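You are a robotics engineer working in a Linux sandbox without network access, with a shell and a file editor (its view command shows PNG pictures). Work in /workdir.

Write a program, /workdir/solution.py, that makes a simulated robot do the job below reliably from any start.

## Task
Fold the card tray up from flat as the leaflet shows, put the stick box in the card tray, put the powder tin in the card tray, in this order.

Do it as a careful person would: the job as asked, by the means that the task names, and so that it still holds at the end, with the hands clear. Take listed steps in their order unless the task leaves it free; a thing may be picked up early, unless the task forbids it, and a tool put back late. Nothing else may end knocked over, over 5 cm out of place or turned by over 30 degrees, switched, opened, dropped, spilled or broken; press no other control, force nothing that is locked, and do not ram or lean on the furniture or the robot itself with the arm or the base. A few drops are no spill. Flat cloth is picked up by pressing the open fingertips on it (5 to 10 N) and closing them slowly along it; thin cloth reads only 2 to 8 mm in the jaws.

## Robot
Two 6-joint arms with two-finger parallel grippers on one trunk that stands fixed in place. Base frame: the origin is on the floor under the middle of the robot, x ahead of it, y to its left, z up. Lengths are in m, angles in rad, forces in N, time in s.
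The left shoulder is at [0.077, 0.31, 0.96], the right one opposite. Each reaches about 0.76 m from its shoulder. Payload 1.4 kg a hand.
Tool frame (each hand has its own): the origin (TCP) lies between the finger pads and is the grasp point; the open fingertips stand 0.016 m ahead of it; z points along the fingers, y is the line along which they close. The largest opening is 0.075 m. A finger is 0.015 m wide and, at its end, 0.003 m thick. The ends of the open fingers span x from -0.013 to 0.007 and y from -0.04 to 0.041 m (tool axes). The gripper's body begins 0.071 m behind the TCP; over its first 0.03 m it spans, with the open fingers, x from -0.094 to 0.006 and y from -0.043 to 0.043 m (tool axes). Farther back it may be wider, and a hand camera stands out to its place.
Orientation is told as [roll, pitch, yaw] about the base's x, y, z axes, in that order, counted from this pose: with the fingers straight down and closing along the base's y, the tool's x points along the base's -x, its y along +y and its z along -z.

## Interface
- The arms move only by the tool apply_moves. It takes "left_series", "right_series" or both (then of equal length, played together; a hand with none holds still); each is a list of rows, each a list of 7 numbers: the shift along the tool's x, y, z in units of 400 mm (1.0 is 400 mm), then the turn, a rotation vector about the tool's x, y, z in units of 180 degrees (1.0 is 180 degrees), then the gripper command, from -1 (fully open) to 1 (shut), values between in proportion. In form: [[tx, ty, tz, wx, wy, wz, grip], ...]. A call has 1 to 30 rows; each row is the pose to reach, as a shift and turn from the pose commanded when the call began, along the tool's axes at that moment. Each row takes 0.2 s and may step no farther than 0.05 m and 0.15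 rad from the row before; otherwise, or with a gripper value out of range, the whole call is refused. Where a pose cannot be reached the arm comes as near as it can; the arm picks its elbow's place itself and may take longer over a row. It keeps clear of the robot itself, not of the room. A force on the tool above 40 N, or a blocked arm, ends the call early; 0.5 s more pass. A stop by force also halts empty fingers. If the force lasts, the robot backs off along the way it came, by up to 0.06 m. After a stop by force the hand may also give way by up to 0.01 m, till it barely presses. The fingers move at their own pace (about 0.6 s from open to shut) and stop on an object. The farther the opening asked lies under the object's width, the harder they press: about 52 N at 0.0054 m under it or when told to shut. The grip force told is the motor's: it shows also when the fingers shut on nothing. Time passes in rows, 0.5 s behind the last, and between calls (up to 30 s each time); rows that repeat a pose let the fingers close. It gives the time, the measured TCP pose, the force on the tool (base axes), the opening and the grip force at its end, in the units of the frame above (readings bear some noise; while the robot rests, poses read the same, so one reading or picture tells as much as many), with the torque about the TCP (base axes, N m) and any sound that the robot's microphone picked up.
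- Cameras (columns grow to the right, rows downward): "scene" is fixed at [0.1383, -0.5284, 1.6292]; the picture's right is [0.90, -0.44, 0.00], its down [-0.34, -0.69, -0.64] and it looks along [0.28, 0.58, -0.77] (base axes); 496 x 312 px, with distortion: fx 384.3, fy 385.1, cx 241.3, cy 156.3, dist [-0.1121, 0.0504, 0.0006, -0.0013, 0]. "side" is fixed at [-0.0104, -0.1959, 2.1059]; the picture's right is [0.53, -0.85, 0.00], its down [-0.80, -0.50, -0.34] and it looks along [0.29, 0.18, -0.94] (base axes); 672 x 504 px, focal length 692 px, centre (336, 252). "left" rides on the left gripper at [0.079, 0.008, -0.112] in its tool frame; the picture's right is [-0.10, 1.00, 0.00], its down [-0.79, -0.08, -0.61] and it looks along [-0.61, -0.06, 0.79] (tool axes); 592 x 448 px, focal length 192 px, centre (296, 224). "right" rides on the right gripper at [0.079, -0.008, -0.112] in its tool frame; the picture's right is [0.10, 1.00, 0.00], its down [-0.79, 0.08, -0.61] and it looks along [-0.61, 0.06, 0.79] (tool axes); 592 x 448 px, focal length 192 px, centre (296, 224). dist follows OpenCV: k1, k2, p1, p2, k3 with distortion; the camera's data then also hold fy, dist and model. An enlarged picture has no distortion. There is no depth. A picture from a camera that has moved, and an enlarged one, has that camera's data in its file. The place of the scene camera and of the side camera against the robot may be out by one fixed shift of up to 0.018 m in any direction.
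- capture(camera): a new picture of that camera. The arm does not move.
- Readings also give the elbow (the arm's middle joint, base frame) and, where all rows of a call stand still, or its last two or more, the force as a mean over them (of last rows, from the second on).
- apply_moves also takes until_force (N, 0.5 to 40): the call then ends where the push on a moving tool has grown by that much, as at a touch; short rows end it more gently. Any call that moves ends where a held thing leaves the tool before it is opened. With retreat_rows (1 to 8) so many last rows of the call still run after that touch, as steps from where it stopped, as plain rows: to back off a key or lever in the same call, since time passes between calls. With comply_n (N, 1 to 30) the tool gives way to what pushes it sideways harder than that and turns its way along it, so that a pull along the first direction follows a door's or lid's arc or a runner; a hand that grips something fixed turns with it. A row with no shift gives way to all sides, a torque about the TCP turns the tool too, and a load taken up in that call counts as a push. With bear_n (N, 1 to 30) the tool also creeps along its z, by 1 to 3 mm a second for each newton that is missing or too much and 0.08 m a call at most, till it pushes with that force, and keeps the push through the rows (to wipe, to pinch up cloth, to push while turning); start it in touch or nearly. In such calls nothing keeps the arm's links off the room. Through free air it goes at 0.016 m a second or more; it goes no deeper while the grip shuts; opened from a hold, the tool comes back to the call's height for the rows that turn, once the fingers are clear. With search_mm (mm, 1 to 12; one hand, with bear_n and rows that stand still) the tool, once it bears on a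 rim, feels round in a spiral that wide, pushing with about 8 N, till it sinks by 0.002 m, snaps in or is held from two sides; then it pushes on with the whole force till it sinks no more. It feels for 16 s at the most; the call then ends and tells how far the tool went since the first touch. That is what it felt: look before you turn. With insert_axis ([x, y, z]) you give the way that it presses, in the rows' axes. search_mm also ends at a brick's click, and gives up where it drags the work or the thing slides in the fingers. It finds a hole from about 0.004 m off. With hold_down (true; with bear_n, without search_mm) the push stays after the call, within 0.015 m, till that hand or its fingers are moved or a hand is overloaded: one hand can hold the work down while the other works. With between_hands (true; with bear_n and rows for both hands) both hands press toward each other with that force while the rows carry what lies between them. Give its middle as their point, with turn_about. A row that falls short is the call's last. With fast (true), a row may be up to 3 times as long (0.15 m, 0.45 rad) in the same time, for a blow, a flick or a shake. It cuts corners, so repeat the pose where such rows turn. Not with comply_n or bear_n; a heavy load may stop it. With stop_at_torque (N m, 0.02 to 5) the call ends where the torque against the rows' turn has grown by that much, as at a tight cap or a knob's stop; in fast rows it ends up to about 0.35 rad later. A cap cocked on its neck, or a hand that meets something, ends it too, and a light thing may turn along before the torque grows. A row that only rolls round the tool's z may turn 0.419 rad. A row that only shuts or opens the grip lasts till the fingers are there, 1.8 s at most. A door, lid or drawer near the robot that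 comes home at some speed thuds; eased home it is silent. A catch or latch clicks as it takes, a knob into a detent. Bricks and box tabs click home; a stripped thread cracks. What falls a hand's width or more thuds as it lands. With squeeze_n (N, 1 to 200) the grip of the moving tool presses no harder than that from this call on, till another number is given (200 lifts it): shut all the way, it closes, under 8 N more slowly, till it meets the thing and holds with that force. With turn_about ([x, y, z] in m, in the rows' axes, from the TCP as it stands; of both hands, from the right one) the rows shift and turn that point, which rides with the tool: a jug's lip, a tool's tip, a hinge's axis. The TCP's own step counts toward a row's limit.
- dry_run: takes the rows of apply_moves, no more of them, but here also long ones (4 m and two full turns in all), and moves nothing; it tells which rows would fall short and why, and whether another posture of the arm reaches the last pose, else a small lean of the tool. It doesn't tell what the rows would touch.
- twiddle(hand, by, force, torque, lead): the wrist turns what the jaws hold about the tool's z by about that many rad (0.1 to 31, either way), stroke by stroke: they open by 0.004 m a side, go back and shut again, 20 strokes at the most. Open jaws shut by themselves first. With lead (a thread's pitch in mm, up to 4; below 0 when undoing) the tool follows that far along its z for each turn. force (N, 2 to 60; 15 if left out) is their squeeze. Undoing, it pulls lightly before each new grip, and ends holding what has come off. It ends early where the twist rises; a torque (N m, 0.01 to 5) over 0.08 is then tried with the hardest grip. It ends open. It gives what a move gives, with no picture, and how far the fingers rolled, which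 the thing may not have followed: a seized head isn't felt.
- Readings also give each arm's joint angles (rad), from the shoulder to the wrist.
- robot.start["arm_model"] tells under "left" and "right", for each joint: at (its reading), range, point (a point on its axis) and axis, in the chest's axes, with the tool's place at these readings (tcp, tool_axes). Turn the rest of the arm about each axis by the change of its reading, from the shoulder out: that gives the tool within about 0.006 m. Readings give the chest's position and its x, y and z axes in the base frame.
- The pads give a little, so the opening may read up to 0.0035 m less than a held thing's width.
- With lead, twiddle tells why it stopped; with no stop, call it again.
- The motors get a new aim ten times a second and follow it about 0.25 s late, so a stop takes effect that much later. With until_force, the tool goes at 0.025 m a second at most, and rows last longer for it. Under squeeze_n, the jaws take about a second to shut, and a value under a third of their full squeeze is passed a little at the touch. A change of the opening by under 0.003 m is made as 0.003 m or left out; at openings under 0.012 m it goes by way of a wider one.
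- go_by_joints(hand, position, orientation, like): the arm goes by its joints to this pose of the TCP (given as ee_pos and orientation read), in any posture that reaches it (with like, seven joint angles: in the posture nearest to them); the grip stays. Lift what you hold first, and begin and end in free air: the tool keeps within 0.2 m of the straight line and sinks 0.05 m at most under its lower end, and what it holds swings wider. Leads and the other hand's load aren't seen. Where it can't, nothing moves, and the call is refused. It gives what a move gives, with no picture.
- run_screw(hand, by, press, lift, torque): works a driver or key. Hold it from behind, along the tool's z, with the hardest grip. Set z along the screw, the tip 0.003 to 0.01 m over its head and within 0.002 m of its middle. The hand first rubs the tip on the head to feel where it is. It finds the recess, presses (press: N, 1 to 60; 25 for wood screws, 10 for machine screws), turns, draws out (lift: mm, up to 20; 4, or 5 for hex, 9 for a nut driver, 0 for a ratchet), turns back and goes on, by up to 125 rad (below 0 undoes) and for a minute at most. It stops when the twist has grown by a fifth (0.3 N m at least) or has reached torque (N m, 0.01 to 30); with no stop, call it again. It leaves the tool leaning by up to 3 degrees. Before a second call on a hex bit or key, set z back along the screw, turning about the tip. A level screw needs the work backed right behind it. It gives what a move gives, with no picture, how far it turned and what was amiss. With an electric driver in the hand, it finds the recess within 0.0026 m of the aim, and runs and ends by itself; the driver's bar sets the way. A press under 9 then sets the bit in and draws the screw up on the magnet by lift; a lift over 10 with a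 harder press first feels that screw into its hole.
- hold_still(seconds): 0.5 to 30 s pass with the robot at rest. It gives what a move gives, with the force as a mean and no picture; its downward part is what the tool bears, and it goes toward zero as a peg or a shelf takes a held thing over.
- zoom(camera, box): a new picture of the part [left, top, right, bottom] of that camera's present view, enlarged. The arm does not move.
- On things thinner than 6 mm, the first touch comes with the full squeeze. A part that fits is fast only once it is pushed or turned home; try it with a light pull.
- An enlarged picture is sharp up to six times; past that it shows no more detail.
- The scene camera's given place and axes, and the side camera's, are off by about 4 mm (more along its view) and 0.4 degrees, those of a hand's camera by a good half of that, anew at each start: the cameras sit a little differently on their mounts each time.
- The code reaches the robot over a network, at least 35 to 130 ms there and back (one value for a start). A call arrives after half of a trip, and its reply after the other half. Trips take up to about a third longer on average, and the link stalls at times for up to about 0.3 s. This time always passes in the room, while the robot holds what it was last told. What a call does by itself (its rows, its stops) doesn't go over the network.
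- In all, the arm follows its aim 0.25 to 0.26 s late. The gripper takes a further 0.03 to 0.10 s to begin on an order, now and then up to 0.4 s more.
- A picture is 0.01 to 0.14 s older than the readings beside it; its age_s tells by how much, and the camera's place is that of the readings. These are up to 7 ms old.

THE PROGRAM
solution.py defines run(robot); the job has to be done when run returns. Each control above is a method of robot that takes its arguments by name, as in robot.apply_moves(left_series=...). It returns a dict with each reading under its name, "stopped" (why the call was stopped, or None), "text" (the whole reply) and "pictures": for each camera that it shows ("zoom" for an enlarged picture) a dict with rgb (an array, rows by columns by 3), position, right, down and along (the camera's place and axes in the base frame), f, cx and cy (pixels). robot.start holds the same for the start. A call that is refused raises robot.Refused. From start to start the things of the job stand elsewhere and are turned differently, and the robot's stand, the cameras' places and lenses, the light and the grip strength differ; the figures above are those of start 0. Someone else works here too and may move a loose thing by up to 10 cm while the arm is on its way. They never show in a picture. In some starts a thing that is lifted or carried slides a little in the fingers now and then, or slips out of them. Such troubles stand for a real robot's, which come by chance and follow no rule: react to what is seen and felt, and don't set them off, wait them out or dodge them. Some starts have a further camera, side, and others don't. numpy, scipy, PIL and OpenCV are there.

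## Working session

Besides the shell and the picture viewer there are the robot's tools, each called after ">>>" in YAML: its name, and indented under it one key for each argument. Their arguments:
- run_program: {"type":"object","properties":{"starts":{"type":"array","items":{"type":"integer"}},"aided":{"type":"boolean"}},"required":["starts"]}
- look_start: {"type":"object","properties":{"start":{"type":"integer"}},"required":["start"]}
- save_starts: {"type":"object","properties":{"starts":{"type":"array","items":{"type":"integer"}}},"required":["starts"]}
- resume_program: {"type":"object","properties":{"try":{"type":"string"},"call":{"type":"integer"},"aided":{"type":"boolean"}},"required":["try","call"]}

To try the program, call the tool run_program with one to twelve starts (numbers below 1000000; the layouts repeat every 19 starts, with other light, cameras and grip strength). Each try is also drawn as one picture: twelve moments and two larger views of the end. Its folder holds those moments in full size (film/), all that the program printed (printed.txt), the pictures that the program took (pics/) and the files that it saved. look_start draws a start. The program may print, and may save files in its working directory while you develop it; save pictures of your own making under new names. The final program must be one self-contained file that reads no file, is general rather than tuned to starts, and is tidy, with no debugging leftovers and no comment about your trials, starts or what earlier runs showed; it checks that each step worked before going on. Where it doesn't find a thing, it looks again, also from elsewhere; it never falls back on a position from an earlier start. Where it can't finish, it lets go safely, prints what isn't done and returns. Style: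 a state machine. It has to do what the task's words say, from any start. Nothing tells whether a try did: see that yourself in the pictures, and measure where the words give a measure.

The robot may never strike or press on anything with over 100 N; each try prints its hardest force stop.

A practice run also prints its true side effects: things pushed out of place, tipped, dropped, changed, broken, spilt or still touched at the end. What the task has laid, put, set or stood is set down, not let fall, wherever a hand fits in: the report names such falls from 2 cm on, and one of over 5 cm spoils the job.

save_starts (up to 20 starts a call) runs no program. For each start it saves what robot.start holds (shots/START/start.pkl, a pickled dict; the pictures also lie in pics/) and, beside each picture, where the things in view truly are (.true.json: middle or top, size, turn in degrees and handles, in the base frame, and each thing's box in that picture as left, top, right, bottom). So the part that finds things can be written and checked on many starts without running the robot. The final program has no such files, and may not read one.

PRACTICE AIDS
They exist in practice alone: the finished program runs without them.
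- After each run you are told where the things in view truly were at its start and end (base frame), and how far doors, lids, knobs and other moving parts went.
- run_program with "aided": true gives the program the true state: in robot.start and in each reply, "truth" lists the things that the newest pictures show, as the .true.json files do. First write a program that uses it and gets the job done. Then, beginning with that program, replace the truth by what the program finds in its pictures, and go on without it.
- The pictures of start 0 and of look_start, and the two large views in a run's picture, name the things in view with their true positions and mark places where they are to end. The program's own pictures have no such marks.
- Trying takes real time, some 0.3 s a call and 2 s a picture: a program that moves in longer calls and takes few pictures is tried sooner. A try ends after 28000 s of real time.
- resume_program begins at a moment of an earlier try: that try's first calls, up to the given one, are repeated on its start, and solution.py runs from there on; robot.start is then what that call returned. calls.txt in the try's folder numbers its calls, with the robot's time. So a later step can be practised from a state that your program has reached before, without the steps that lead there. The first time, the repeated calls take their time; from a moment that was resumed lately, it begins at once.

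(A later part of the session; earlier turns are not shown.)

```bash
cd /workdir && cat src/a_geom.py
```

```text
"""Folds the card tray up from flat, then puts the stick box and the powder tin in it.

One hand pins the tray's floor while the other catches a flap by its edge and folds it well past
square, because the creases spring back. Strokes are written in the tray's frame, in mm: u to the
right along the long walls, v away from the robot, z up from the table.
"""
import contextlib
import itertools
import math
import re
from collections import Counter, namedtuple

import cv2
import numpy as np
from scipy.linalg import block_diag
from scipy.spatial.distance import cdist
from scipy.spatial.transform import Rotation

LEFT, RIGHT = HANDS = ('left', 'right')
END = {LEFT: -1, RIGHT: 1}
OTHER = {LEFT: RIGHT, RIGHT: LEFT}
U, V, Z = np.eye(3)
DOWN = np.diag([-1.0, 1.0, -1.0])
TIP = np.array([-5.0, 0.0, 16.0])
OPEN = 75.0
GENTLE, FIRM = 10, 200


class Trouble(Exception):
    """A step went wrong; the hands have to let go and look again."""


def vec(*values):
    return np.array(values, float)


def turn(rotvec):
    return Rotation.from_rotvec(rotvec).as_matrix()


def rotvec(matrix):
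    return Rotation.from_matrix(matrix).as_rotvec()


def yawed(degrees):
    return turn(Z * math.radians(degrees))


def apply(matrices, vectors):
    return (matrices @ vectors[..., None])[..., 0]


def unit(vectors):
    return vectors / (np.linalg.norm(vectors, axis=-1, keepdims=True) + 1e-12)


def heading(direction):
    return math.degrees(math.atan2(direction[1], direction[0]))


def swung(start, toward, degrees):
    """The direction that lies so many degrees from `start` on the way to `toward`."""
    return start * math.cos(math.radians(degrees)) + toward * math.sin(math.radians(degrees))


def stance(web, lean=(0, 0, 0)):
    """Fingers down, their web heading `web` degrees, the wrist tipped along `lean` (degrees)."""
    return turn(np.cross(Z, np.radians(lean))) @ yawed(web) @ DOWN


# ---------------------------------------------------------------------------------- the arms

UPPER_ARM, FOREARM, FOREARM_BEND, WRIST = 0.264, 0.2522, 0.2402, 0.0706
WRIST_TO_TCP = vec(0.0445, 0, 0.1679)
SHOULDER = {LEFT: vec(0.06, 0.3, 0.96), RIGHT: vec(0.06, -0.3, 0.96)}
JOINT_LOW = vec(-2.5, -1.536, 0.45, -1.536, -1.536, -2.059)
JOINT_HIGH = vec(2.5, 2.059, 3.054, 1.536, 1.536, 2.059)
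JOINT_STIFFNESS = vec(80, 80, 80, 10, 10, 10)
JOINT_STICKING = np.radians([0.3, 0.85, 0.5, 0.6, 0.55, 0.55])

# Balls that cover a hand: x, y, z and radius in tool mm, and which way each slides as it opens.
FINGER_BALLS = [(x, side * y, z, r, side) for x, y, z, r in (
    (-5, 2, 10, 6), (-10, 4, -8, 11), (-8, 8, -32, 12), (-28, 8, -32, 12),
    (-8, 15, -58, 14), (-50, 12, -56, 14), (-86, 18, -64, 13)) for side in (1, -1)]
HAND_BALLS = np.array(
    FINGER_BALLS
    + [(x, side * 71, -70, 11, -side) for x in (-19, -52, -85) for side in (1, -1)]
    + [(x, side * 32, -90, 17, 0) for x in (-14, -47, -80) for side in (1, -1)]
    + [(-44.5, 0, -120, 31, 0), (-44.5, 0, -160, 31, 0), (84, 0, -128, 20, 0), (35, 0, -135, 12, 0)], float)
RADII = np.r_[HAND_BALLS[:, 3], 30, 28, 28, 40, 40, 40, 40, 44] / 1000


def joints(hand, pos, rot):
    """Joint angles for TCP poses; a pose out of reach gives angles out of range."""
    w = pos - rot @ WRIST_TO_TCP - SHOULDER[hand]
    base = np.arctan2(w[..., 1], w[..., 0])
    c, s = np.cos(base)[..., None], np.sin(base)[..., None]
    ahead, across = c * rot[..., 0, :] + s * rot[..., 1, :], c * rot[..., 1, :] - s * rot[..., 0, :]
    pitch = np.arctan2(ahead[..., 2], rot[..., 2, 2]) % (2 * math.pi)
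    out = np.hypot(w[..., 0], w[..., 1]) - 0.02 - WRIST * np.sin(pitch)
    up = w[..., 2] - WRIST * np.cos(pitch)
    stretch = (out ** 2 + up ** 2 - UPPER_ARM ** 2 - FOREARM ** 2) / (2 * UPPER_ARM * FOREARM)
    bend = np.arccos(np.clip(stretch, -1, 1)) - 3 * np.maximum(stretch - 1, 0)
    lift = np.arctan2(out, up) - np.arctan2(FOREARM * np.sin(bend), UPPER_ARM + FOREARM * np.cos(bend))
    elbow = bend + FOREARM_BEND
    return np.stack([base, lift, elbow, pitch - lift - elbow, np.arcsin(np.clip(across[..., 2], -1, 1)),
                     np.arctan2(-across[..., 0], across[..., 1])], -1)


def limbs(hand, q):
    """For joint angles: a point on each joint's axis, the axes, and the TCP's pose."""
    q = np.moveaxis(q, -1, 0)[..., None]
    ahead = np.cos(q[0]) * U + np.sin(q[0]) * V
    across = np.cos(q[0]) * V - np.sin(q[0]) * U

    def along(angle):
        return ahead * np.sin(angle) + Z * np.cos(angle)

    pitch = q[1] + q[2] + q[3]
    base = SHOULDER[hand] + 0 * ahead
    shoulder = base + 0.02 * ahead
    elbow = shoulder + UPPER_ARM * along(q[1])
    cuff = elbow + FOREARM * along(q[1] + q[2] - FOREARM_BEND)
    wrist = cuff + WRIST * along(pitch)
    x, z = along(pitch + math.pi / 2), along(pitch) * np.cos(q[4]) + across * np.sin(q[4])
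    y = np.cross(z, x)
    rot = np.stack([x * np.cos(q[5]) - y * np.sin(q[5]), x * np.sin(q[5]) + y * np.cos(q[5]), z], -1)
    return (np.stack([base, shoulder, elbow, cuff, wrist, wrist], -2),
            np.stack([Z + 0 * z, across, across, across, -x, -z], -2), wrist + rot @ WRIST_TO_TCP, rot)


def strained(hand, q, wrench):
    """The angles to ask of the soft joints so that they stand at q while the tool gives that wrench."""
    points, axes, pos, _ = limbs(hand, q)
    torque = apply(np.cross(axes, pos[..., None, :] - points), wrench[..., :3]) + apply(axes, wrench[..., 3:])
    return q + torque / JOINT_STIFFNESS


def fault_slopes(hand, pos, rot):
    """How a hand's fingertips shift (mm) and turn (degrees) against their reading with each fault of the arms.

    An arm has 18 faults: a passing shift and turn, a steady shift and turn, and an offset of each joint.
    """
    points, axes = limbs(hand, joints(hand, pos, rot))[:2]
    swing = np.cross(axes, np.radians(1000 * (pos - points) + rot @ TIP))
    return np.kron([hand == each for each in HANDS], np.hstack([np.eye(6), np.eye(6), np.hstack([swing, axes]).T]))


def joint_room(q):
    return np.minimum(q - JOINT_LOW, JOINT_HIGH - q).min(-1)


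def within_range(q):
    return np.clip(q, JOINT_LOW, JOINT_HIGH)


def arm_balls(hand, q, opening):
    """Centres of the balls that cover the hand and the forearm."""
    points, axes, pos, rot = limbs(hand, q)
    local = HAND_BALLS[:, :3] + (np.asarray(opening)[..., None] * HAND_BALLS[:, 4] / 2)[..., None] * V
    elbow, cuff, wrist = (points[..., k:k + 1, :] for k in (2, 3, 4))
    motor = cuff + (wrist - cuff) * vec([1.1], [1.05], [0.7]) + axes[..., 4:5, :] * vec([0.044], [0.081], [0.081])
    return np.concatenate([pos[..., None, :] + local @ np.swapaxes(rot, -1, -2) / 1000, motor,
                           elbow + (cuff - elbow) * np.linspace(0.2, 1.08, 5)[:, None]], -2)


def arm_covers(hand, q, opening, margin):
    """Clouds of points round the convex parts of an arm: each finger, the gripper, then the rest."""
    spokes = unit(np.array(list(itertools.product((-1, 0, 1), repeat=3))))
    clouds = arm_balls(hand, q, opening)[:, None] + (RADII + margin)[:, None, None] * spokes
    parts = np.s_[0:14:2, 1:14:2, 14:26, 26:28, 28:30, 30:33, 33:]
    return [clouds[part].reshape(-1, 3) for part in parts]


def arm_gap(balls, others):
    """Least distance between one arm's balls and any of the other arm's postures."""
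    others = others.reshape(-1, 3)
    apart = cdist(balls.reshape(-1, 3), others) - np.resize(RADII, len(others))
    return (apart.min(-1).reshape(balls.shape[:-1]) - RADII).min(-1)


Goal = namedtuple('Goal', 'pos rot opening wrench', defaults=(np.zeros(6),))


class Arms:
    """Moves the hands, aiming past each goal by what the soft, sticky joints will lose."""

    def __init__(self, robot):
        self.robot, self.reading = robot, robot.start
        self.goal, self.sent, self.sticking = {}, {}, {}
        self.squeeze, self.clicks = dict.fromkeys(HANDS, FIRM), 0
        for hand in HANDS:
            self.settle(hand, OPEN)

    def call(self, control, **arguments):
        try:
            reply = getattr(self.robot, control)(**arguments)
        except self.robot.Refused as refusal:
            raise Trouble(f'{control} was refused: {refusal}') from None
        if 'left_ee_pos' in reply:
            self.reading = reply
        self.clicks += str(reply.get('heard')).count('click')
        return reply

    def pose(self, hand):
        rot = Rotation.from_euler('xyz', self.reading[hand + '_orientation']).as_matrix()
        return vec(*self.reading[hand + '_ee_pos']), rot @ DOWN

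    def opening(self, hand):
        return min(max(1000 * self.reading[hand + '_grip_width'], 0), OPEN)

    def settle(self, hand, opening):
        """Goes on from the measured pose; a joint that was forced past its end is eased back first."""
        q = joints(hand, *self.pose(hand))
        self.goal[hand] = self.sent[hand] = Goal(*limbs(hand, within_range(q))[2:], opening)
        self.sticking[hand] = np.zeros(6)
        if joint_room(q) < 0:
            self.anchor(hand)

    @staticmethod
    def line(a, b, pace):
        """Rows from one goal straight to the next, `pace` mm apart at most."""
        spin = rotvec(a.rot.T @ b.rot)
        count = math.ceil(max(1, 1000 * np.linalg.norm(b.pos - a.pos) / pace,
                              np.linalg.norm(spin) / min(0.14, pace / 90) + np.linalg.norm((b.wrench - a.wrench)[:3]) / 3))
        return [Goal(a.pos + (b.pos - a.pos) * k, a.rot @ turn(spin * k), b.opening,
                     a.wrench + (b.wrench - a.wrench) * k) for k in np.arange(1, count + 1) / count]

    def aim(self, hand, goal):
        before, q = (joints(hand, g.pos, g.rot) for g in (self.goal[hand], goal))
        self.goal[hand] = goal
        self.sticking[hand] = np.clip(self.sticking[hand] + (q - before) / 0.004, -1, 1)
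        q = strained(hand, q, goal.wrench) + self.sticking[hand] * JOINT_STICKING
        return Goal(*limbs(hand, within_range(q))[2:], goal.opening)

    def play(self, hand, rows):
        if any(joint_room(joints(hand, goal.pos, goal.rot)) < -0.12 for goal in rows):
            raise Trouble(f'the {hand} arm does not reach that far')
        path = [self.sent[hand]]
        for goal in rows:
            path += self.line(path[-1], self.aim(hand, goal), 45)
        for first in range(1, len(path), 30):
            start, aims = path[first - 1], path[first:first + 30]
            series = [np.r_[start.rot.T @ (g.pos - start.pos) / 0.4, rotvec(start.rot.T @ g.rot) / math.pi,
                            1 - 2 * g.opening / OPEN].tolist() for g in aims]
            reply = self.call('apply_moves', **{hand + '_series': series}, squeeze_n=self.squeeze[hand])
            self.sent[hand] = aims[-1]
            misses = re.findall(r'short by ([\d.]+) m and ([\d.]+) rad', reply['text'])
            if reply['stopped'] or any(float(shift) > 0.006 or float(spin) > 0.12 for shift, spin in misses):
                for each in HANDS:
                    self.settle(each, self.opening(each) * (self.sent[each].opening > 0))
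                raise Trouble(f'the {hand} arm stopped short: {reply["stopped"] or "out of reach"}')

    def nudge(self, hand, shift=0 * Z, opening=None, pace=15):
        """Stops pushing and moves by `shift` mm."""
        goal = self.goal[hand]
        to = Goal(goal.pos + shift / 1000, goal.rot, goal.opening if opening is None else opening)
        self.play(hand, self.line(goal, to, pace))

    def anchor(self, hand):
        """Rows are relative to a command that stops and releases can shift; this sets it again."""
        pos, rot = self.sent[hand][:2]
        self.call('go_by_joints', hand=hand, position=pos.tolist(), like=self.reading[hand + '_joint angles'],
                  orientation=Rotation.from_matrix(rot @ DOWN).as_euler('xyz').tolist())

    def held_up(self, hand):
        """How far, in mm, what the hand rests on keeps it above its goal."""
        return 1000 * (self.pose(hand)[0] - self.goal[hand].pos) * Z

    def holds(self, hand):
        return self.goal[hand].opening == 0 and self.opening(hand) > 0.8


# ---------------------------------------------------------------------------------- the tray

CARD = 3.0
FLOOR_U, FLOOR_V, EAR_U, INSIDE_U = 108.3, 66.4, 104.8, 99
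WALL, OUTER, TOP, INNER = 58.7, 58.05, 6.7, 57.25
FLAP = OUTER + TOP + INNER
EAR_OUTLINE = ((0, 3.9), (0, 56.9), (38.8, 54.2), (63.4, 41.1), (63.4, 7.6), (59.7, 3.9))
FLAPS = {su: [(name, su) for name in ('outer', 'top', 'inner')] for su in (-1, 1)}
PARTS = [[('wall', sv)] for sv in (-1, 1)] + [[('ear', su, sv)] for su in (-1, 1) for sv in (-1, 1)] + list(FLAPS.values())
HINGES = sum(PARTS, [])

Frame = namedtuple('Frame', 'pos rot')
Block = namedtuple('Block', 'pos rot half')
Panel = namedtuple('Panel', 'corners axes')


def panels(folds):
    """The blank's panels, in the tray's frame and in metres, for fold angles in degrees."""
    found = {}

    def add(name, origin, flat, up, angle, hinge, outline):
        axes = np.array([swung(flat, up, angle), hinge, swung(flat, up, angle + 90)]).T
        found[name] = Panel((origin + Z * CARD / 2 + np.array(outline) @ axes[:, :2].T) / 1000, axes)

    def strip(length, root, end):
        return (0, root), (length, end), (length, -end), (0, -root)

    add(('floor',), -U * FLOOR_U, U, Z, 0, V, strip(2 * FLOOR_U, FLOOR_V, FLOOR_V))
    for sv in (-1, 1):
        rise, inward = (swung(sv * V, Z, folds['wall', sv] + more) for more in (0, 90))
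        add(('wall', sv), sv * V * FLOOR_V, sv * V, Z, folds['wall', sv], U, strip(WALL, 106.2, 106.2))
        for su in (-1, 1):
            root = vec(su * EAR_U, sv * FLOOR_V, 0)
            add(('ear', su, sv), root, su * U, inward, folds['ear', su, sv], rise, EAR_OUTLINE)
    for su in (-1, 1):
        origin, angle = su * U * FLOOR_U, 0
        for name, length, root, end in (('outer', OUTER, 68, 68), ('top', TOP, 64.3, 64), ('inner', INNER, 64, 61.3)):
            angle += folds[name, su]
            add((name, su), origin, su * U, Z, angle, V, strip(length, root, end))
            origin = origin + swung(su * U, Z, angle) * length
    return found


# Points along the edges of the flat blank's panels.
BLANK = np.vstack([np.linspace(corners, np.roll(corners, 1, 0), 4, endpoint=False).reshape(-1, 3)
                   for corners, _ in panels(dict.fromkeys(HINGES, 0)).values()])


def panel_blocks(tray, folds):
    """Blocks, in the base frame, round the panels that stand off the table."""
    blocks = {}
    for name, (corners, axes) in panels(folds).items():
        if corners[:, 2].max() > 0.01:
            low, high = (corners @ axes).min(0), (corners @ axes).max(0)
            blocks[name] = Block(tray.pos + tray.rot @ axes @ (low + high) / 2, tray.rot @ axes, (high - low) / 2)
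    return blocks


def block_gap(points, block):
    outside = np.abs((points - block.pos) @ block.rot) - block.half
    return np.linalg.norm(np.maximum(outside, 0), axis=-1) + np.minimum(outside.max(-1), 0)
```

```bash
cd /workdir && cat src/c_plan.py
```

```text
# ---------------------------------------------------------------------------------- strokes

# `point` (tool mm) goes to `at` (tray mm) at `pace` mm a row, pushes with `force`, then waits.
Way = namedtuple('Way', 'at stance opening point force pace wait', defaults=(TIP, 0 * Z, 20, 0))
Stroke = namedtuple('Stroke', 'cost hand ways')
Plan = namedtuple('Plan', 'score room hand ways pin')
NO_ERROR = np.zeros(6)
BASE = Frame(0 * Z, np.eye(3))
FINGER_FLEX = 0.8
PIN_FORCE = 20
CARD_FRICTION = 0.4
ROOMY = 20
TRUNK = Block(0.835 * Z, np.eye(3), vec(0.158, 1, 0.028)), Block(1.1 * Z, np.eye(3), vec(0.125, 1, 0.25))
# Points on the two edges of the shut fingers, from their tip.
BLADE = np.array([(x, side * (3 + up / 10 + up ** 2 / 330), -up) for up in range(0, 50, 4)
                  for x in (7 + up / 18, -8 - up * 0.95) for side in (1, -1)])


def goal_of(tray, way, error=NO_ERROR):
    """The pose to ask of a hand whose fingertips lie off their reading by `error`."""
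    rot, force = turn(-np.radians(error[3:])) @ tray.rot @ way.stance, way.force @ tray.rot.T
    flex = FINGER_FLEX * (force - rot[..., 2] * (force * rot[..., 2]).sum(-1, keepdims=True))
    tips = (way.at + apply(way.stance, TIP - way.point)) @ tray.rot.T + flex
    return Goal(tray.pos + (tips - rot @ TIP - error[:3]) / 1000, rot, way.opening,
                np.concatenate([force, np.cross(apply(rot, way.point) / 1000, force)], -1))


def stacked(ways):
    return Way(*map(np.array, zip(*ways)))


def fingertip(hold, toward, opening):
    """The tip's gripping edge on the finger that lies to that side."""
    return TIP + V * np.sign(hold[:, 1] @ toward) * opening / 2


def catch_ways(hinge, out, length, hold, press, swing):
    """Gets a finger under a flat edge and swings it up to 30 degrees.

    The fingertip lands on the table, slides lightly up to the edge and presses down beside it. It carries
    the edge by friction, far enough for the crease to keep some of the bend, and then takes a deeper bite.
    """
    point = fingertip(hold, out, OPEN)

    def beside(ahead, up, push=0, down=0, pace=20):
        return Way(hinge + out * (length + ahead) + Z * up, hold, OPEN, point, -Z * down - out * push, pace)

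    def carry(angle, pace, push=press, lift=1, wait=0):
        ray = swung(out, Z, angle)
        force = lift * swung(out, Z, angle + 90) - push * ray
        return Way(hinge + ray * length, hold, OPEN, point, force, pace, wait)

    return [beside(10, 90), beside(10, 12), beside(9, -2, pace=2), beside(9, 0, 0, 6),
            beside(0, -3, 9, 1, 1), beside(0, -1, 9, 0, 0.5), beside(0, -3, 5, 12), beside(0, -3, press, 5, 2),
            carry(0.8, 1), carry(6, 4), carry(swing * 0.6, 8, wait=3), carry(swing, 8, wait=3),
            carry(swing / 2, 8, lift=0), carry(8, 8, 0, 0), beside(10, 16, pace=8), beside(10, 5, pace=5),
            beside(0, 5, press - 1, pace=3), carry(10, 4, press - 1), carry(20, 8, press - 1), carry(30, 8, 4)]


def slide_strokes(shift):
    """Draws the flat blank along under pressed fingertips; it trails straight behind them."""
    way_out = unit(shift)
    spot = way_out / max(abs(way_out[0]) / 100, abs(way_out[1]) / 90, 1e-9) + 2 * Z
    for hand, web, lean in itertools.product(HANDS, range(0, 181, 30), (0, 15)):
        def at(point, force=0 * Z, pace=15):
            return Way(point, stance(web, lean * way_out), 0, TIP, force, pace)

        yield Stroke(lean / 5, hand, [at(spot + 85 * Z), at(spot + 12 * Z), at(spot, pace=2), at(spot, -10 * Z),
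                                      at(spot, 4.5 * way_out - 10 * Z), at(spot + shift, 4.5 * way_out - 10 * Z, 6),
                                      at(spot + shift), at(spot + shift + 85 * Z)])


def lift_strokes(sv, lean):
    """Swings the floor up by this wall's edge, about the far wall's crease, and grips the wall."""
    out = sv * V
    for hand, u, side in itertools.product(HANDS, (75, 50, 20), (0, 12, 24)):
        hold = turn(V * END[hand] * math.radians(side)) @ stance(90 + 90 * END[hand], lean * out)
        hinge = vec(END[hand] * u, -sv * FLOOR_V, 0)
        ways = catch_ways(hinge, out, 2 * FLOOR_V + WALL, hold, 7, 28)
        ways += [Way(hinge + out * ahead + Z * up, hold, opening, fingertip(hold, out, opening), -out * push, 7, wait)
                 for ahead, up, opening, push, wait in ((143, 124, OPEN, 4, 0), (115, 138, OPEN, 3, 0),
                                                        (110, 124, OPEN, 2, 0), (108, 124, 30, 1.5, 0),
                                                        (82, 124, 0, 1, 6))]
        yield Stroke(side / 5, hand, ways)


def lifted_floor(tray, sv):
    """The block that the blank fills at the top of the lift."""
    rot = tray.rot @ turn(sv * U * math.radians(52))
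    return Block(tray.pos + sv * (0.1 * rot[:, 1] - FLOOR_V / 1000 * tray.rot[:, 1]), rot, vec(0.234, 0.07, 0.002))


def lift_gap(tray, sv):
    """How far the blank stays from the robot's trunk while it is lifted."""
    hinge = -sv * FLOOR_V / 1000 * V
    points = np.vstack([(BLANK[sv * (BLANK - hinge)[:, 1] > 0] - hinge) @ turn(sv * U * angle).T + hinge
                        for angle in np.radians(range(15, 60, 8))])
    return np.min([block_gap(tray.pos[..., None, :] + points @ tray.rot.T, block) for block in TRUNK], (0, -1))


def drag_strokes(folds):
    """Grips a long wall, to move the tray by it."""
    for hand, sv, u, side in itertools.product(HANDS, (-1, 1), (0, 45), (0, 15, 30)):
        grip = Way(vec(END[hand] * u, sv * FLOOR_V, 24), stance(90 + 90 * END[hand], END[hand] * side * U), 0, pace=3, wait=0.5)
        ways = [Way(grip.at + 22 * sv * V + up * Z, grip.stance, OPEN) for up in (66, 0)]
        yield Stroke(side / 5 + u / 20 + abs(folds['wall', sv] - 90) / 2, hand, ways + [grip])


def wall_strokes(sv, folds):
    """Pushes a long wall right over. The finger rises with the edge, which would jam on it otherwise."""
    out, start = sv * V, folds['wall', sv]
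    for hand, u, side, lean, gap in itertools.product(HANDS, (80, 55, 30), (0, 15), (10, 0, -10), (OPEN, 36)):
        hold = turn(V * END[hand] * math.radians(side)) @ stance(90 + 90 * END[hand], lean * out)

        def touch(angle, radius, shift, push=0, opening=OPEN, wait=0):
            at = vec(END[hand] * u, sv * FLOOR_V, 2) + radius * swung(out, Z, angle) + shift[0] * out + shift[1] * Z
            return Way(at, hold, opening, fingertip(hold, out, opening),
                       push * swung(out, Z, angle + 90 + max(angle - 120, 0) / 2), 7 if push else 15, wait)

        bite = min(22, WALL * math.sin(math.radians(start)) - 1)
        ways = [touch(start, WALL, (14, 65)), touch(start, WALL, (14, -bite)), touch(start, WALL, (1, -bite), 0.5)]
        ways += [touch(angle, WALL, (1, -min(bite, 16)), 2.5) for angle in (35, 50, 70) if angle > start + 5]
        ways += [touch(90, 42, (2, 0), 3.5, gap), touch(115, 42, (2, 0), 4.5, gap), touch(135, 42, (1, 1), 6, gap),
                 touch(149, 42, (1, 1), 15, gap, 15), touch(130, 42, (1, 1), 3, gap), touch(105, 42, (2, 2), 0, gap),
                 touch(90, 45, (18, 0), 0, gap), touch(90, 95, (18, 0), 0, gap)]
        yield Stroke(side / 5 + (10 - lean) / 5, hand, ways)


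def ear_strokes(su, sv, folds, depth):
    """Sweeps an ear in with shut fingers. A touch low down and far out is best: it spares the wall."""
    rise, inward = (swung(sv * V, Z, min(folds['wall', sv], 90) + more) for more in (0, 90))
    root, start = vec(su * EAR_U, sv * FLOOR_V, 0) + 24 * rise, folds['ear', su, sv]
    for web, side, back in itertools.product(range(120, -31, -30), (0, 15, 30), (-8, 0, 12, 24)):
        hold, ways, cost = stance(90 + su * web, (su * side, -back, 0)), [], side / 30 + abs(back) / 24
        blade = BLADE @ hold.T
        blade = blade[blade[:, 2] < 28]
        path = [(start, 14, 66, 0), (start, 14, 0, 0)] + [(angle, 0, 0, 0) for angle in np.linspace(start, 105, 5)]
        for angle, clear, up, wait in path + [(128, 0, 0, 0), (depth, 0, 0, 10), (125, 0, 0, 0), (100, 3, 0, 0),
                                              (80, 8, 0, 0), (80, 8, 66, 0)]:
            along, push = (swung(su * U, inward, angle + more) for more in (0, 90))
            touch = blade[(blade @ push).argmax()]
            at = root + (50 - touch @ along / 2) * along - push * (touch @ push + clear) + Z * up
            ways.append(Way(at, hold, 0, force=push * (not clear), pace=12, wait=wait))
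            cost += (touch[2] / 20 + touch @ push / 8) * (angle < 40) + max(-touch @ along - 12, 0) / 20
        yield Stroke(cost, LEFT if su < 0 else RIGHT, ways)


def end_stances(su, side):
    for back in (0, 10, 20, 30):
        yield back / 4, turn(U * math.radians(back)) @ stance(90, su * side * U)


def on_flap(su, outer, bend, along, off=0):
    """A point of an inner wall, `off` mm before the face that ends up inside the tray."""
    out, top = su * U, min(0.7 * bend, 90)
    return (out * FLOOR_U + Z * CARD / 2 + OUTER * swung(out, Z, outer) + TOP * swung(out, Z, outer + top)
            + along * swung(out, Z, outer + bend) + off * swung(out, Z, outer + bend - 90))


def raise_strokes(su):
    """Scoops an end flap up, stands it against the long walls and breaks its upper crease."""
    out = su * U
    for lean, (cost, upright) in itertools.product((25, 15), end_stances(su, 0)):
        def push(at, force=0, wait=0, lean=lean):
            hold = turn(su * V * math.radians(lean)) @ upright
            return Way(at, hold, OPEN, fingertip(hold, out, OPEN), -out * force, 8 if force else 15, wait)

        def under(angle, bite, clear=0):
            return out * (FLOOR_U + clear) + FLAP * swung(out, Z, angle) - bite * swung(Z, out, lean)

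        ways = [push(under(14, 26, 22) + 80 * Z), push(under(14, 26, 22) + 6 * Z), push(under(14, 26), 1.5)]
        ways += [push(under(angle, bite), 1.5) for angle, bite in ((28, 24), (45, 22), (60, 24), (75, 28))]
        ways += [push(on_flap(su, 88, 12, 25, 2), 2, lean=10), push(on_flap(su, 90, 35, 25, 2), 4, lean=5),
                 push(on_flap(su, 90, 60, 30, 2), 3, 12, 5), push(on_flap(su, 70, 45, 30, 2), lean=5),
                 push(on_flap(su, 50, 30, 30, 12), lean=5), push(on_flap(su, 50, 30, 30, 12) + 50 * Z, lean=5)]
        yield Stroke(cost + (25 - lean) / 2, LEFT if su < 0 else RIGHT, ways)


def roll_strokes(su, folds):
    """Rolls the inner wall over with one finger, then pinches the double wall till its tabs take."""
    out, outer, bend = su * U, folds['outer', su], folds['top', su] + folds['inner', su]
    for cost, upright in end_stances(su, 0):
        def press(outer, bend, off=2, shift=0 * Z, down=0, opening=66, pace=6, along=40, push=0):
            hold = turn(su * V * math.radians(np.clip(115 - outer - bend, 0, 15))) @ upright
            return Way(on_flap(su, outer, bend, along, off) + shift, hold, opening, fingertip(hold, -out, opening),
                       -down * Z - push * out, pace)

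        overhang = max(0, (INNER - 28) * math.cos(math.radians(outer + bend)))
        ways = [press(outer, bend, 2, (overhang + clear) * out + up * Z, pace=15, along=28)
                for clear, up in ((24, 55), (24, 0), (3, 0))]
        for slope, along in ((100, 28), (130, 30), (155, 34), (175, 38)):
            risen = min(outer + 0.48 * (slope - outer - bend), 86)
            if slope > outer + bend:
                ways.append(press(risen, slope - risen, down=1, along=along, push=1))
        ways += [press(86, 112, down=4), press(86, 126, down=4, opening=56)]
        ways += [press(87, 137, 1, down=3, opening=44, pace=4), press(88, 146, 1, down=3, opening=38, pace=4)]
        ways.append(Way(out * (FLOOR_U - 3.3) + Z * 19, upright, 0, pace=8, wait=3))
        yield Stroke(cost, LEFT if su < 0 else RIGHT, ways)


def seat_strokes(su):
    """Presses on a double wall's ridge with both fingertips, which drives its tabs home."""
    hand = LEFT if su < 0 else RIGHT
    for side in (0, 12):
        ridge = Way(vec(su * 104, 0, 62), stance(90 + 90 * su, su * side * U), 40, pace=2)
        above, near = (ridge._replace(at=ridge.at + up * Z, pace=15) for up in (40, 10))
        yield Stroke(side / 3, hand, [above, near, ridge, ridge._replace(force=-26 * Z, wait=6), ridge, above])


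def carry_strokes(name, start, end):
    """Takes the box or the tin from one frame to another: four ways to pick it up, four to set it down."""
    headings = range(0, 360, 180 if name == BOX else 30)
    askew = itertools.product((0, -20, 20, -40, 40), (0, -15, 15)) if name == BOX else [(0, 0)]
    for hand, web, pitch, (skew, roll) in itertools.product(HANDS, headings, (0, -15, 15, -30, -45), askew):
        pitched = turn(V * math.radians(pitch))
        hold = start.rot @ yawed(web + skew) @ turn(U * math.radians(roll)) @ pitched @ DOWN
        point = TIP - (7 if name == BOX else 14) * Z
        middle, loose = Z * (SIZES[name][2] / 2 + 1 + abs(roll) / 4), SIZES[name][1] + 16
        ways = [Way(start.pos + middle + up * Z, hold, opening, point, pace=pace, wait=wait)
                for up, opening, pace, wait in ((75, OPEN, 20, 0), (0, OPEN, 8, 0.5), (0, 0, 8, 1), (95, 0, 10, 0))]
        for end_web in headings[::1 if name == BOX else 3]:
            hold, down = end.rot @ yawed(end_web) @ pitched @ DOWN, end.pos + middle
            yield Stroke(abs(pitch) / 5 + abs(skew) / 4 + abs(roll) / 2, hand, ways + [
                Way(down + 95 * Z, hold, 0, point), Way(down + 12 * Z, hold, 0, point, pace=10),
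                Way(down, hold, 0, point, -2 * Z, 2), Way(down, hold, loose, point, wait=1),
                Way(down + 95 * Z, hold, loose, point, pace=10)])


def pin_ways(across):
    """The ways to pin the card, on lines along the tray that lie at these v."""
    leans = [0 * U] + [tip * swung(U, V, toward) for tip in (14, 28, 40) for toward in range(-210, 31, 30)]
    ways = []
    for web, lean, opening in itertools.product(range(-30, 211, 30), leans, (0, 40)):
        hold = stance(web, lean)
        if opening == 0 or abs(hold[2, 1]) > 0.3:
            point = fingertip(hold, -Z, opening) - U * np.clip(40 * hold[2, 0], -8, 8)
            ways += [Way(vec(u, v, CARD), hold, opening, point, -PIN_FORCE * Z)
                     for u in (-80, -50, -20, 0, 20, 50, 80) for v in across]
    return stacked(ways)


def wall_grips(sides, angle):
    """The ways to hold a long wall at this angle, pressing the tray down by it."""
    ways = []
    for sv, web, side, u in itertools.product(sides, (-1, 1), (-25, -12, 0, 12), (-90, -80, -70, -50, -20, 10, 40)):
        hold = turn(U * sv * math.radians(angle - 90)) @ stance(90 - 90 * web, web * side * U)
        ways.append(Way(vec(web * u, sv * FLOOR_V, 0) + 30 * swung(sv * V, Z, angle), hold, 0, TIP, -14 * Z))
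    return stacked(ways)


FLOOR_PINS = pin_ways((-40, -20, 0, 20))
WALL_PINS = {sv: pin_ways([sv * (FLOOR_V + 25)]) for sv in (-1, 1)}


def same_hold(pins, pin):
    return (abs(pins.at - pin.at) < 4).all(-1) & (abs(pins.stance - pin.stance) < 0.1).all((-1, -2)) & (pins.opening == pin.opening)


def hardest_push(ways):
    return max(ways, key=lambda way: np.linalg.norm(way.force[:2]))


def pin_grip(pins, ways):
    """For each pin, in hundredths, how much of the tray's friction on the table the stroke leaves."""
    push = hardest_push(ways)
    spread = np.hypot(FLOOR_U, FLOOR_V) - (pins.at[:, 0] / 13) ** 2
    twist = np.cross(push.at - pins.at, push.force)[:, 2] / spread
    return 100 - 100 * np.hypot(twist, np.linalg.norm(push.force[:2]) / 3) / (CARD_FRICTION * PIN_FORCE)


def own_room(q, balls):
    """How far, in mm, an arm is from the trunk and its limits; a joint's degree counts as two."""
    trunk = (np.minimum(*(block_gap(balls, block) for block in TRUNK)) - RADII)[..., :len(HAND_BALLS)].min(-1)
    return np.minimum(1000 * trunk, 2 * np.degrees(joint_room(q)))


def between(start, end, share):
    return Frame(start.pos + (end.pos - start.pos) * share, start.rot @ turn(rotvec(start.rot.T @ end.rot) * share))


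def footprint(name, place):
    return place.pos[..., None, :] + TOPS[name].points * (1, 1, 0) @ place.rot.T / 1000


class World:
    """What is known of the tray and of what stands round it."""

    def __init__(self):
        self.tray = self.bench = None
        self.folds = dict.fromkeys(HINGES, 0.0)
        self.things, self.rims = {}, []

    def latched(self, su):
        outer, top, inner = (self.folds[hinge] for hinge in FLAPS[su])
        return outer > 78 and top + inner > 160

    def folded(self):
        return self.latched(-1) and self.latched(1)

    def wall_angle(self):
        """Long walls are held a little short of upright, which lifts their ears, till an end ties them."""
        return 90 if self.latched(-1) or self.latched(1) else 86

    def fast_folds(self):
        """The folds that keep their angle whatever brushes them: of latched ends, and of ends never bent."""
        folds = {}
        for su, flap in FLAPS.items():
            if self.latched(su):
                folds |= dict.fromkeys(flap + [('ear', su, -1), ('ear', su, 1)], 90.0)
            elif sum(self.folds[hinge] for hinge in flap) < 8:
                folds |= dict.fromkeys(flap, 0.0)
        return folds

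    def on_table(self, points):
        """How far inside the table's edges these points are."""
        return np.min([1 + 0 * points[..., 0]] + [(rim.pos - points) @ rim.rot[:, 1] for rim in self.rims], 0)

    def before_leaflet(self, points):
        leaflet = self.things[LEAFLET]
        return block_gap(points, Block(leaflet.pos + 0.3 * leaflet.rot[:, 1], leaflet.rot, leaflet.half + 0.3 * V))

    def in_tray(self, place):
        """A place on the table, in the tray's frame."""
        return Frame((place.pos - self.tray.pos) @ self.tray.rot * (1000, 1000, 0), self.tray.rot.T @ place.rot)

    def outline(self, name):
        """A thing's footprint in the tray's frame."""
        return 1000 * (footprint(name, self.things[name]) - self.tray.pos) @ self.tray.rot[:, :2]

    def packed(self, name):
        return (abs(self.outline(name)) < (105, 70)).all()

    def packing_place(self, name):
        """The box goes to the left; the tin goes in the middle of the room that is left beside it."""
        u = -28 if name == BOX else (self.outline(BOX)[:, 0].max() + INSIDE_U) / 2
        return Frame(vec(u, 0, CARD), np.eye(3))

    def off_bench(self):
        """How far, in mm, the tray's ends are from where it is best worked on."""
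        return 1000 * max(math.dist(*(f.pos + 0.15 * su * f.rot[:, 0] for f in (self.tray, self.bench))) for su in (-1, 1))

    def out_of_the_way(self, points, bench):
        """The gap from these points to the blank on its way to the bench, and to the fingers at its ends."""
        blocks = [Block(*between(self.tray, bench, share), half) for share in (0.35, 0.7, 1)
                  for half in (vec(0.234, 0.066, 1), vec(0.162, 0.122, 1))]
        blocks.append(Block(bench.pos + 0.02 * bench.rot[:, 1], bench.rot, vec(0.28, 0.04, 1)))
        return np.min([block_gap(points, block) for block in blocks], (0, -1))

    def choose_bench(self):
        """The place for folding: square before the robot, on the table, and clear of other things."""
        def cost(bench):
            def ring(u, v):
                return bench.pos + grid(0 * Z, 1, 1, 1, 0) * (u, v, 0) @ bench.rot.T

            reach = max(math.dist(SHOULDER[hand][:2], (bench.pos + bench.rot @ (0.08 * END[hand], 0.066, 0))[:2]) for hand in HANDS)
            awkward = np.r_[(bench.pos[:2] - (0.385, 0)) / (0.035, 0.05), heading(bench.rot[:, 1]) / 12,
                            np.minimum([(0.515 - reach) / 0.006, self.on_table(ring(0.11, 0.085)).min() / 0.015,
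                                        (self.before_leaflet(ring(0.16, 0.125)).min() - 0.03) / 0.006], 0)]
            return awkward @ awkward + 2 * len(self.in_the_way(bench, 0.012))

        places = grid(vec(0.41, 0, self.tray.pos[2]), 0.015, 0.09, 0.12, 0)
        benches = sorted((Frame(pos, yawed(yaw)) for pos in places for yaw in range(-114, -65, 6)), key=cost)
        self.bench = next((bench for bench in benches[:40]
                           if all(self.free_place(name, bench)[0] > 0.01 for name in self.in_the_way(bench))), benches[0])

    def stiff_walls(self):
        """The long walls that the blank can be lifted by; one that is already creased would buckle."""
        return [sv for sv in (1, -1) if self.folds['wall', sv] < self.folds['wall', -sv] + 6]

    def lifting_place(self):
        """A place near the bench where the blank, turned as it is, lies clear and can be lifted."""
        places = grid(self.bench.pos, 0.01, 0.12, 0.12, 0)
        outline = places[:, None] + BLANK @ self.tray.rot.T
        room = np.min([self.before_leaflet(outline)] + [block_gap(outline, self.things[name]) + 0.015 for name in SIZES], (0, -1))
        room = np.minimum(room, np.max([lift_gap(Frame(places, self.tray.rot), sv) - 0.01 for sv in self.stiff_walls()], 0))
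        return Frame(places[np.argmax(np.minimum(room, 0.025) - np.linalg.norm(places - self.bench.pos, axis=1) / 5)], self.tray.rot)

    def in_the_way(self, bench, gap=0.004):
        return [name for name in SIZES if self.out_of_the_way(footprint(name, self.things[name]), bench) < gap]

    def free_place(self, name, bench):
        """The room at the nearest place on the table where this thing is out of the way, and that place."""
        thing, other = self.things[name], self.things[TIN if name == BOX else BOX]
        places, found = grid(thing.pos, 0.01, 0.35, 0.2, 0), []
        for yaw in range(-90, 90, 15) if name == BOX else [0]:
            points = footprint(name, Frame(places, yawed(yaw) @ thing.rot))
            room = np.min([self.out_of_the_way(points, bench), self.on_table(points).min(-1) - 0.005,
                           block_gap(points, Block(*self.tray, vec(0.234, 0.125, 1))).min(-1) + 0.01,
                           self.before_leaflet(points).min(-1) - 0.03, block_gap(points, other).min(-1) - 0.03,
                           places[:, 0] - 0.25, 0.62 - places[:, 0]], 0)
            scores = np.minimum(room, 0.03) - np.linalg.norm(places - thing.pos, axis=1) / 30 - abs(yaw) / 30000
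            found.append((scores.max(), Frame(places[scores.argmax()], yawed(yaw) @ thing.rot)))
        return max(found, key=lambda entry: entry[0])

    def postures(self, hand, ways, obstacles):
        """The room that the arm has at each way, and its balls there, as it stands and as it is aimed."""
        goal = goal_of(self.tray, ways)
        q = joints(hand, goal.pos, goal.rot)
        q = np.stack([q, strained(hand, q, goal.wrench)])
        balls = arm_balls(hand, q, goal.opening)
        return np.minimum(self.room(q[0], balls[0], obstacles), own_room(q[1], balls[1])), balls

    def obstacles(self, touched=()):
        """Blocks to keep clear of, each with the first ball that has to, and a gap that it is let off."""
        blocks = self.things | panel_blocks(self.tray, self.folds)
        return [(block, len(FINGER_BALLS) * (name in touched), 0.01 * (name in self.folds)) for name, block in blocks.items()]

    def room(self, q, balls, obstacles):
        """How freely an arm stands, in mm."""
        gaps = [(balls[..., 2] - RADII - self.tray.pos[2])[..., 8:]]
        gaps += [(block_gap(balls, block) - RADII + slack)[..., first:] for block, first, slack in obstacles]
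        return np.minimum(1000 * np.concatenate(gaps, -1).min(-1), own_room(q, balls))

    def plan(self, strokes, pins=None, swept=(), touched=HINGES, held=None):
        """The stroke, and the place for the other hand to pin the tray, that leave most room."""
        ranked, obstacles = [], self.obstacles(touched)
        for cost, hand, ways in strokes:
            room, balls = self.postures(hand, stacked(ways), obstacles)
            pressed = [self.tray.pos + self.tray.rot @ way.at / 1000 for way in ways if way.at[2] < 0]
            ranked.append((min(room.min(), ROOMY, *(1000 * self.on_table(point) for point in pressed)), cost, hand, ways, balls))
        ranked.sort(key=lambda entry: entry[1] - entry[0])
        if pins is None:
            room, cost, hand, ways, _ = ranked[0]
            return Plan(room - cost, room, hand, ways, None)
        best, known = Plan(-math.inf, None, None, None, None), {}
        pins = pins._replace(force=pins.force - hardest_push(ways).force * vec(1, 1, 0) / 2)
        costs = 8 * np.linalg.norm(pins.stance[:, :2, 2], axis=1) + np.abs(pins.at - pins.at.mean(0)) @ vec(0.025, 0.07, 0)
        costs -= 8 * same_hold(pins, held) if held else 0
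        obstacles = self.obstacles(HINGES[:2] if pins.at[0, 2] > 20 else ()) + [(block, 0, 0.01) for block in swept]
        for room, cost, hand, ways, balls in ranked[:12]:
            if room - cost - costs.min() <= best.score:
                break
            if hand not in known:
                known[hand] = self.postures(OTHER[hand], pins, obstacles)
            free, pinning = known[hand]
            nearest = balls[1, np.argmax(END[hand] * balls[1, :, :len(HAND_BALLS), 1].mean(-1))]
            free = np.min([np.minimum(free, room), pin_grip(pins, ways) / 2, 1000 * arm_gap(pinning[0], nearest),
                           END[hand] * (hardest_push(ways).at[0] - pins.at[:, 0]),
                           1000 * self.on_table(self.tray.pos + pins.at @ self.tray.rot.T / 1000)], 0)
            order = np.argsort(costs - free)
            for some in np.array_split(order, len(order) // 40)[:40]:
                if free[some[0]] - costs[some[0]] - cost <= best.score:
                    break
                rooms = np.minimum(free[some], 1000 * arm_gap(pinning[:, some], balls).min(0))
                pick = np.argmax(rooms - costs[some])
                if rooms[pick] - costs[some[pick]] - cost > best.score:
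                    pin = Way(*(field[some[pick]] for field in pins))
                    best = Plan(rooms[pick] - costs[some[pick]] - cost, rooms[pick], hand, ways, pin)
        return best
```

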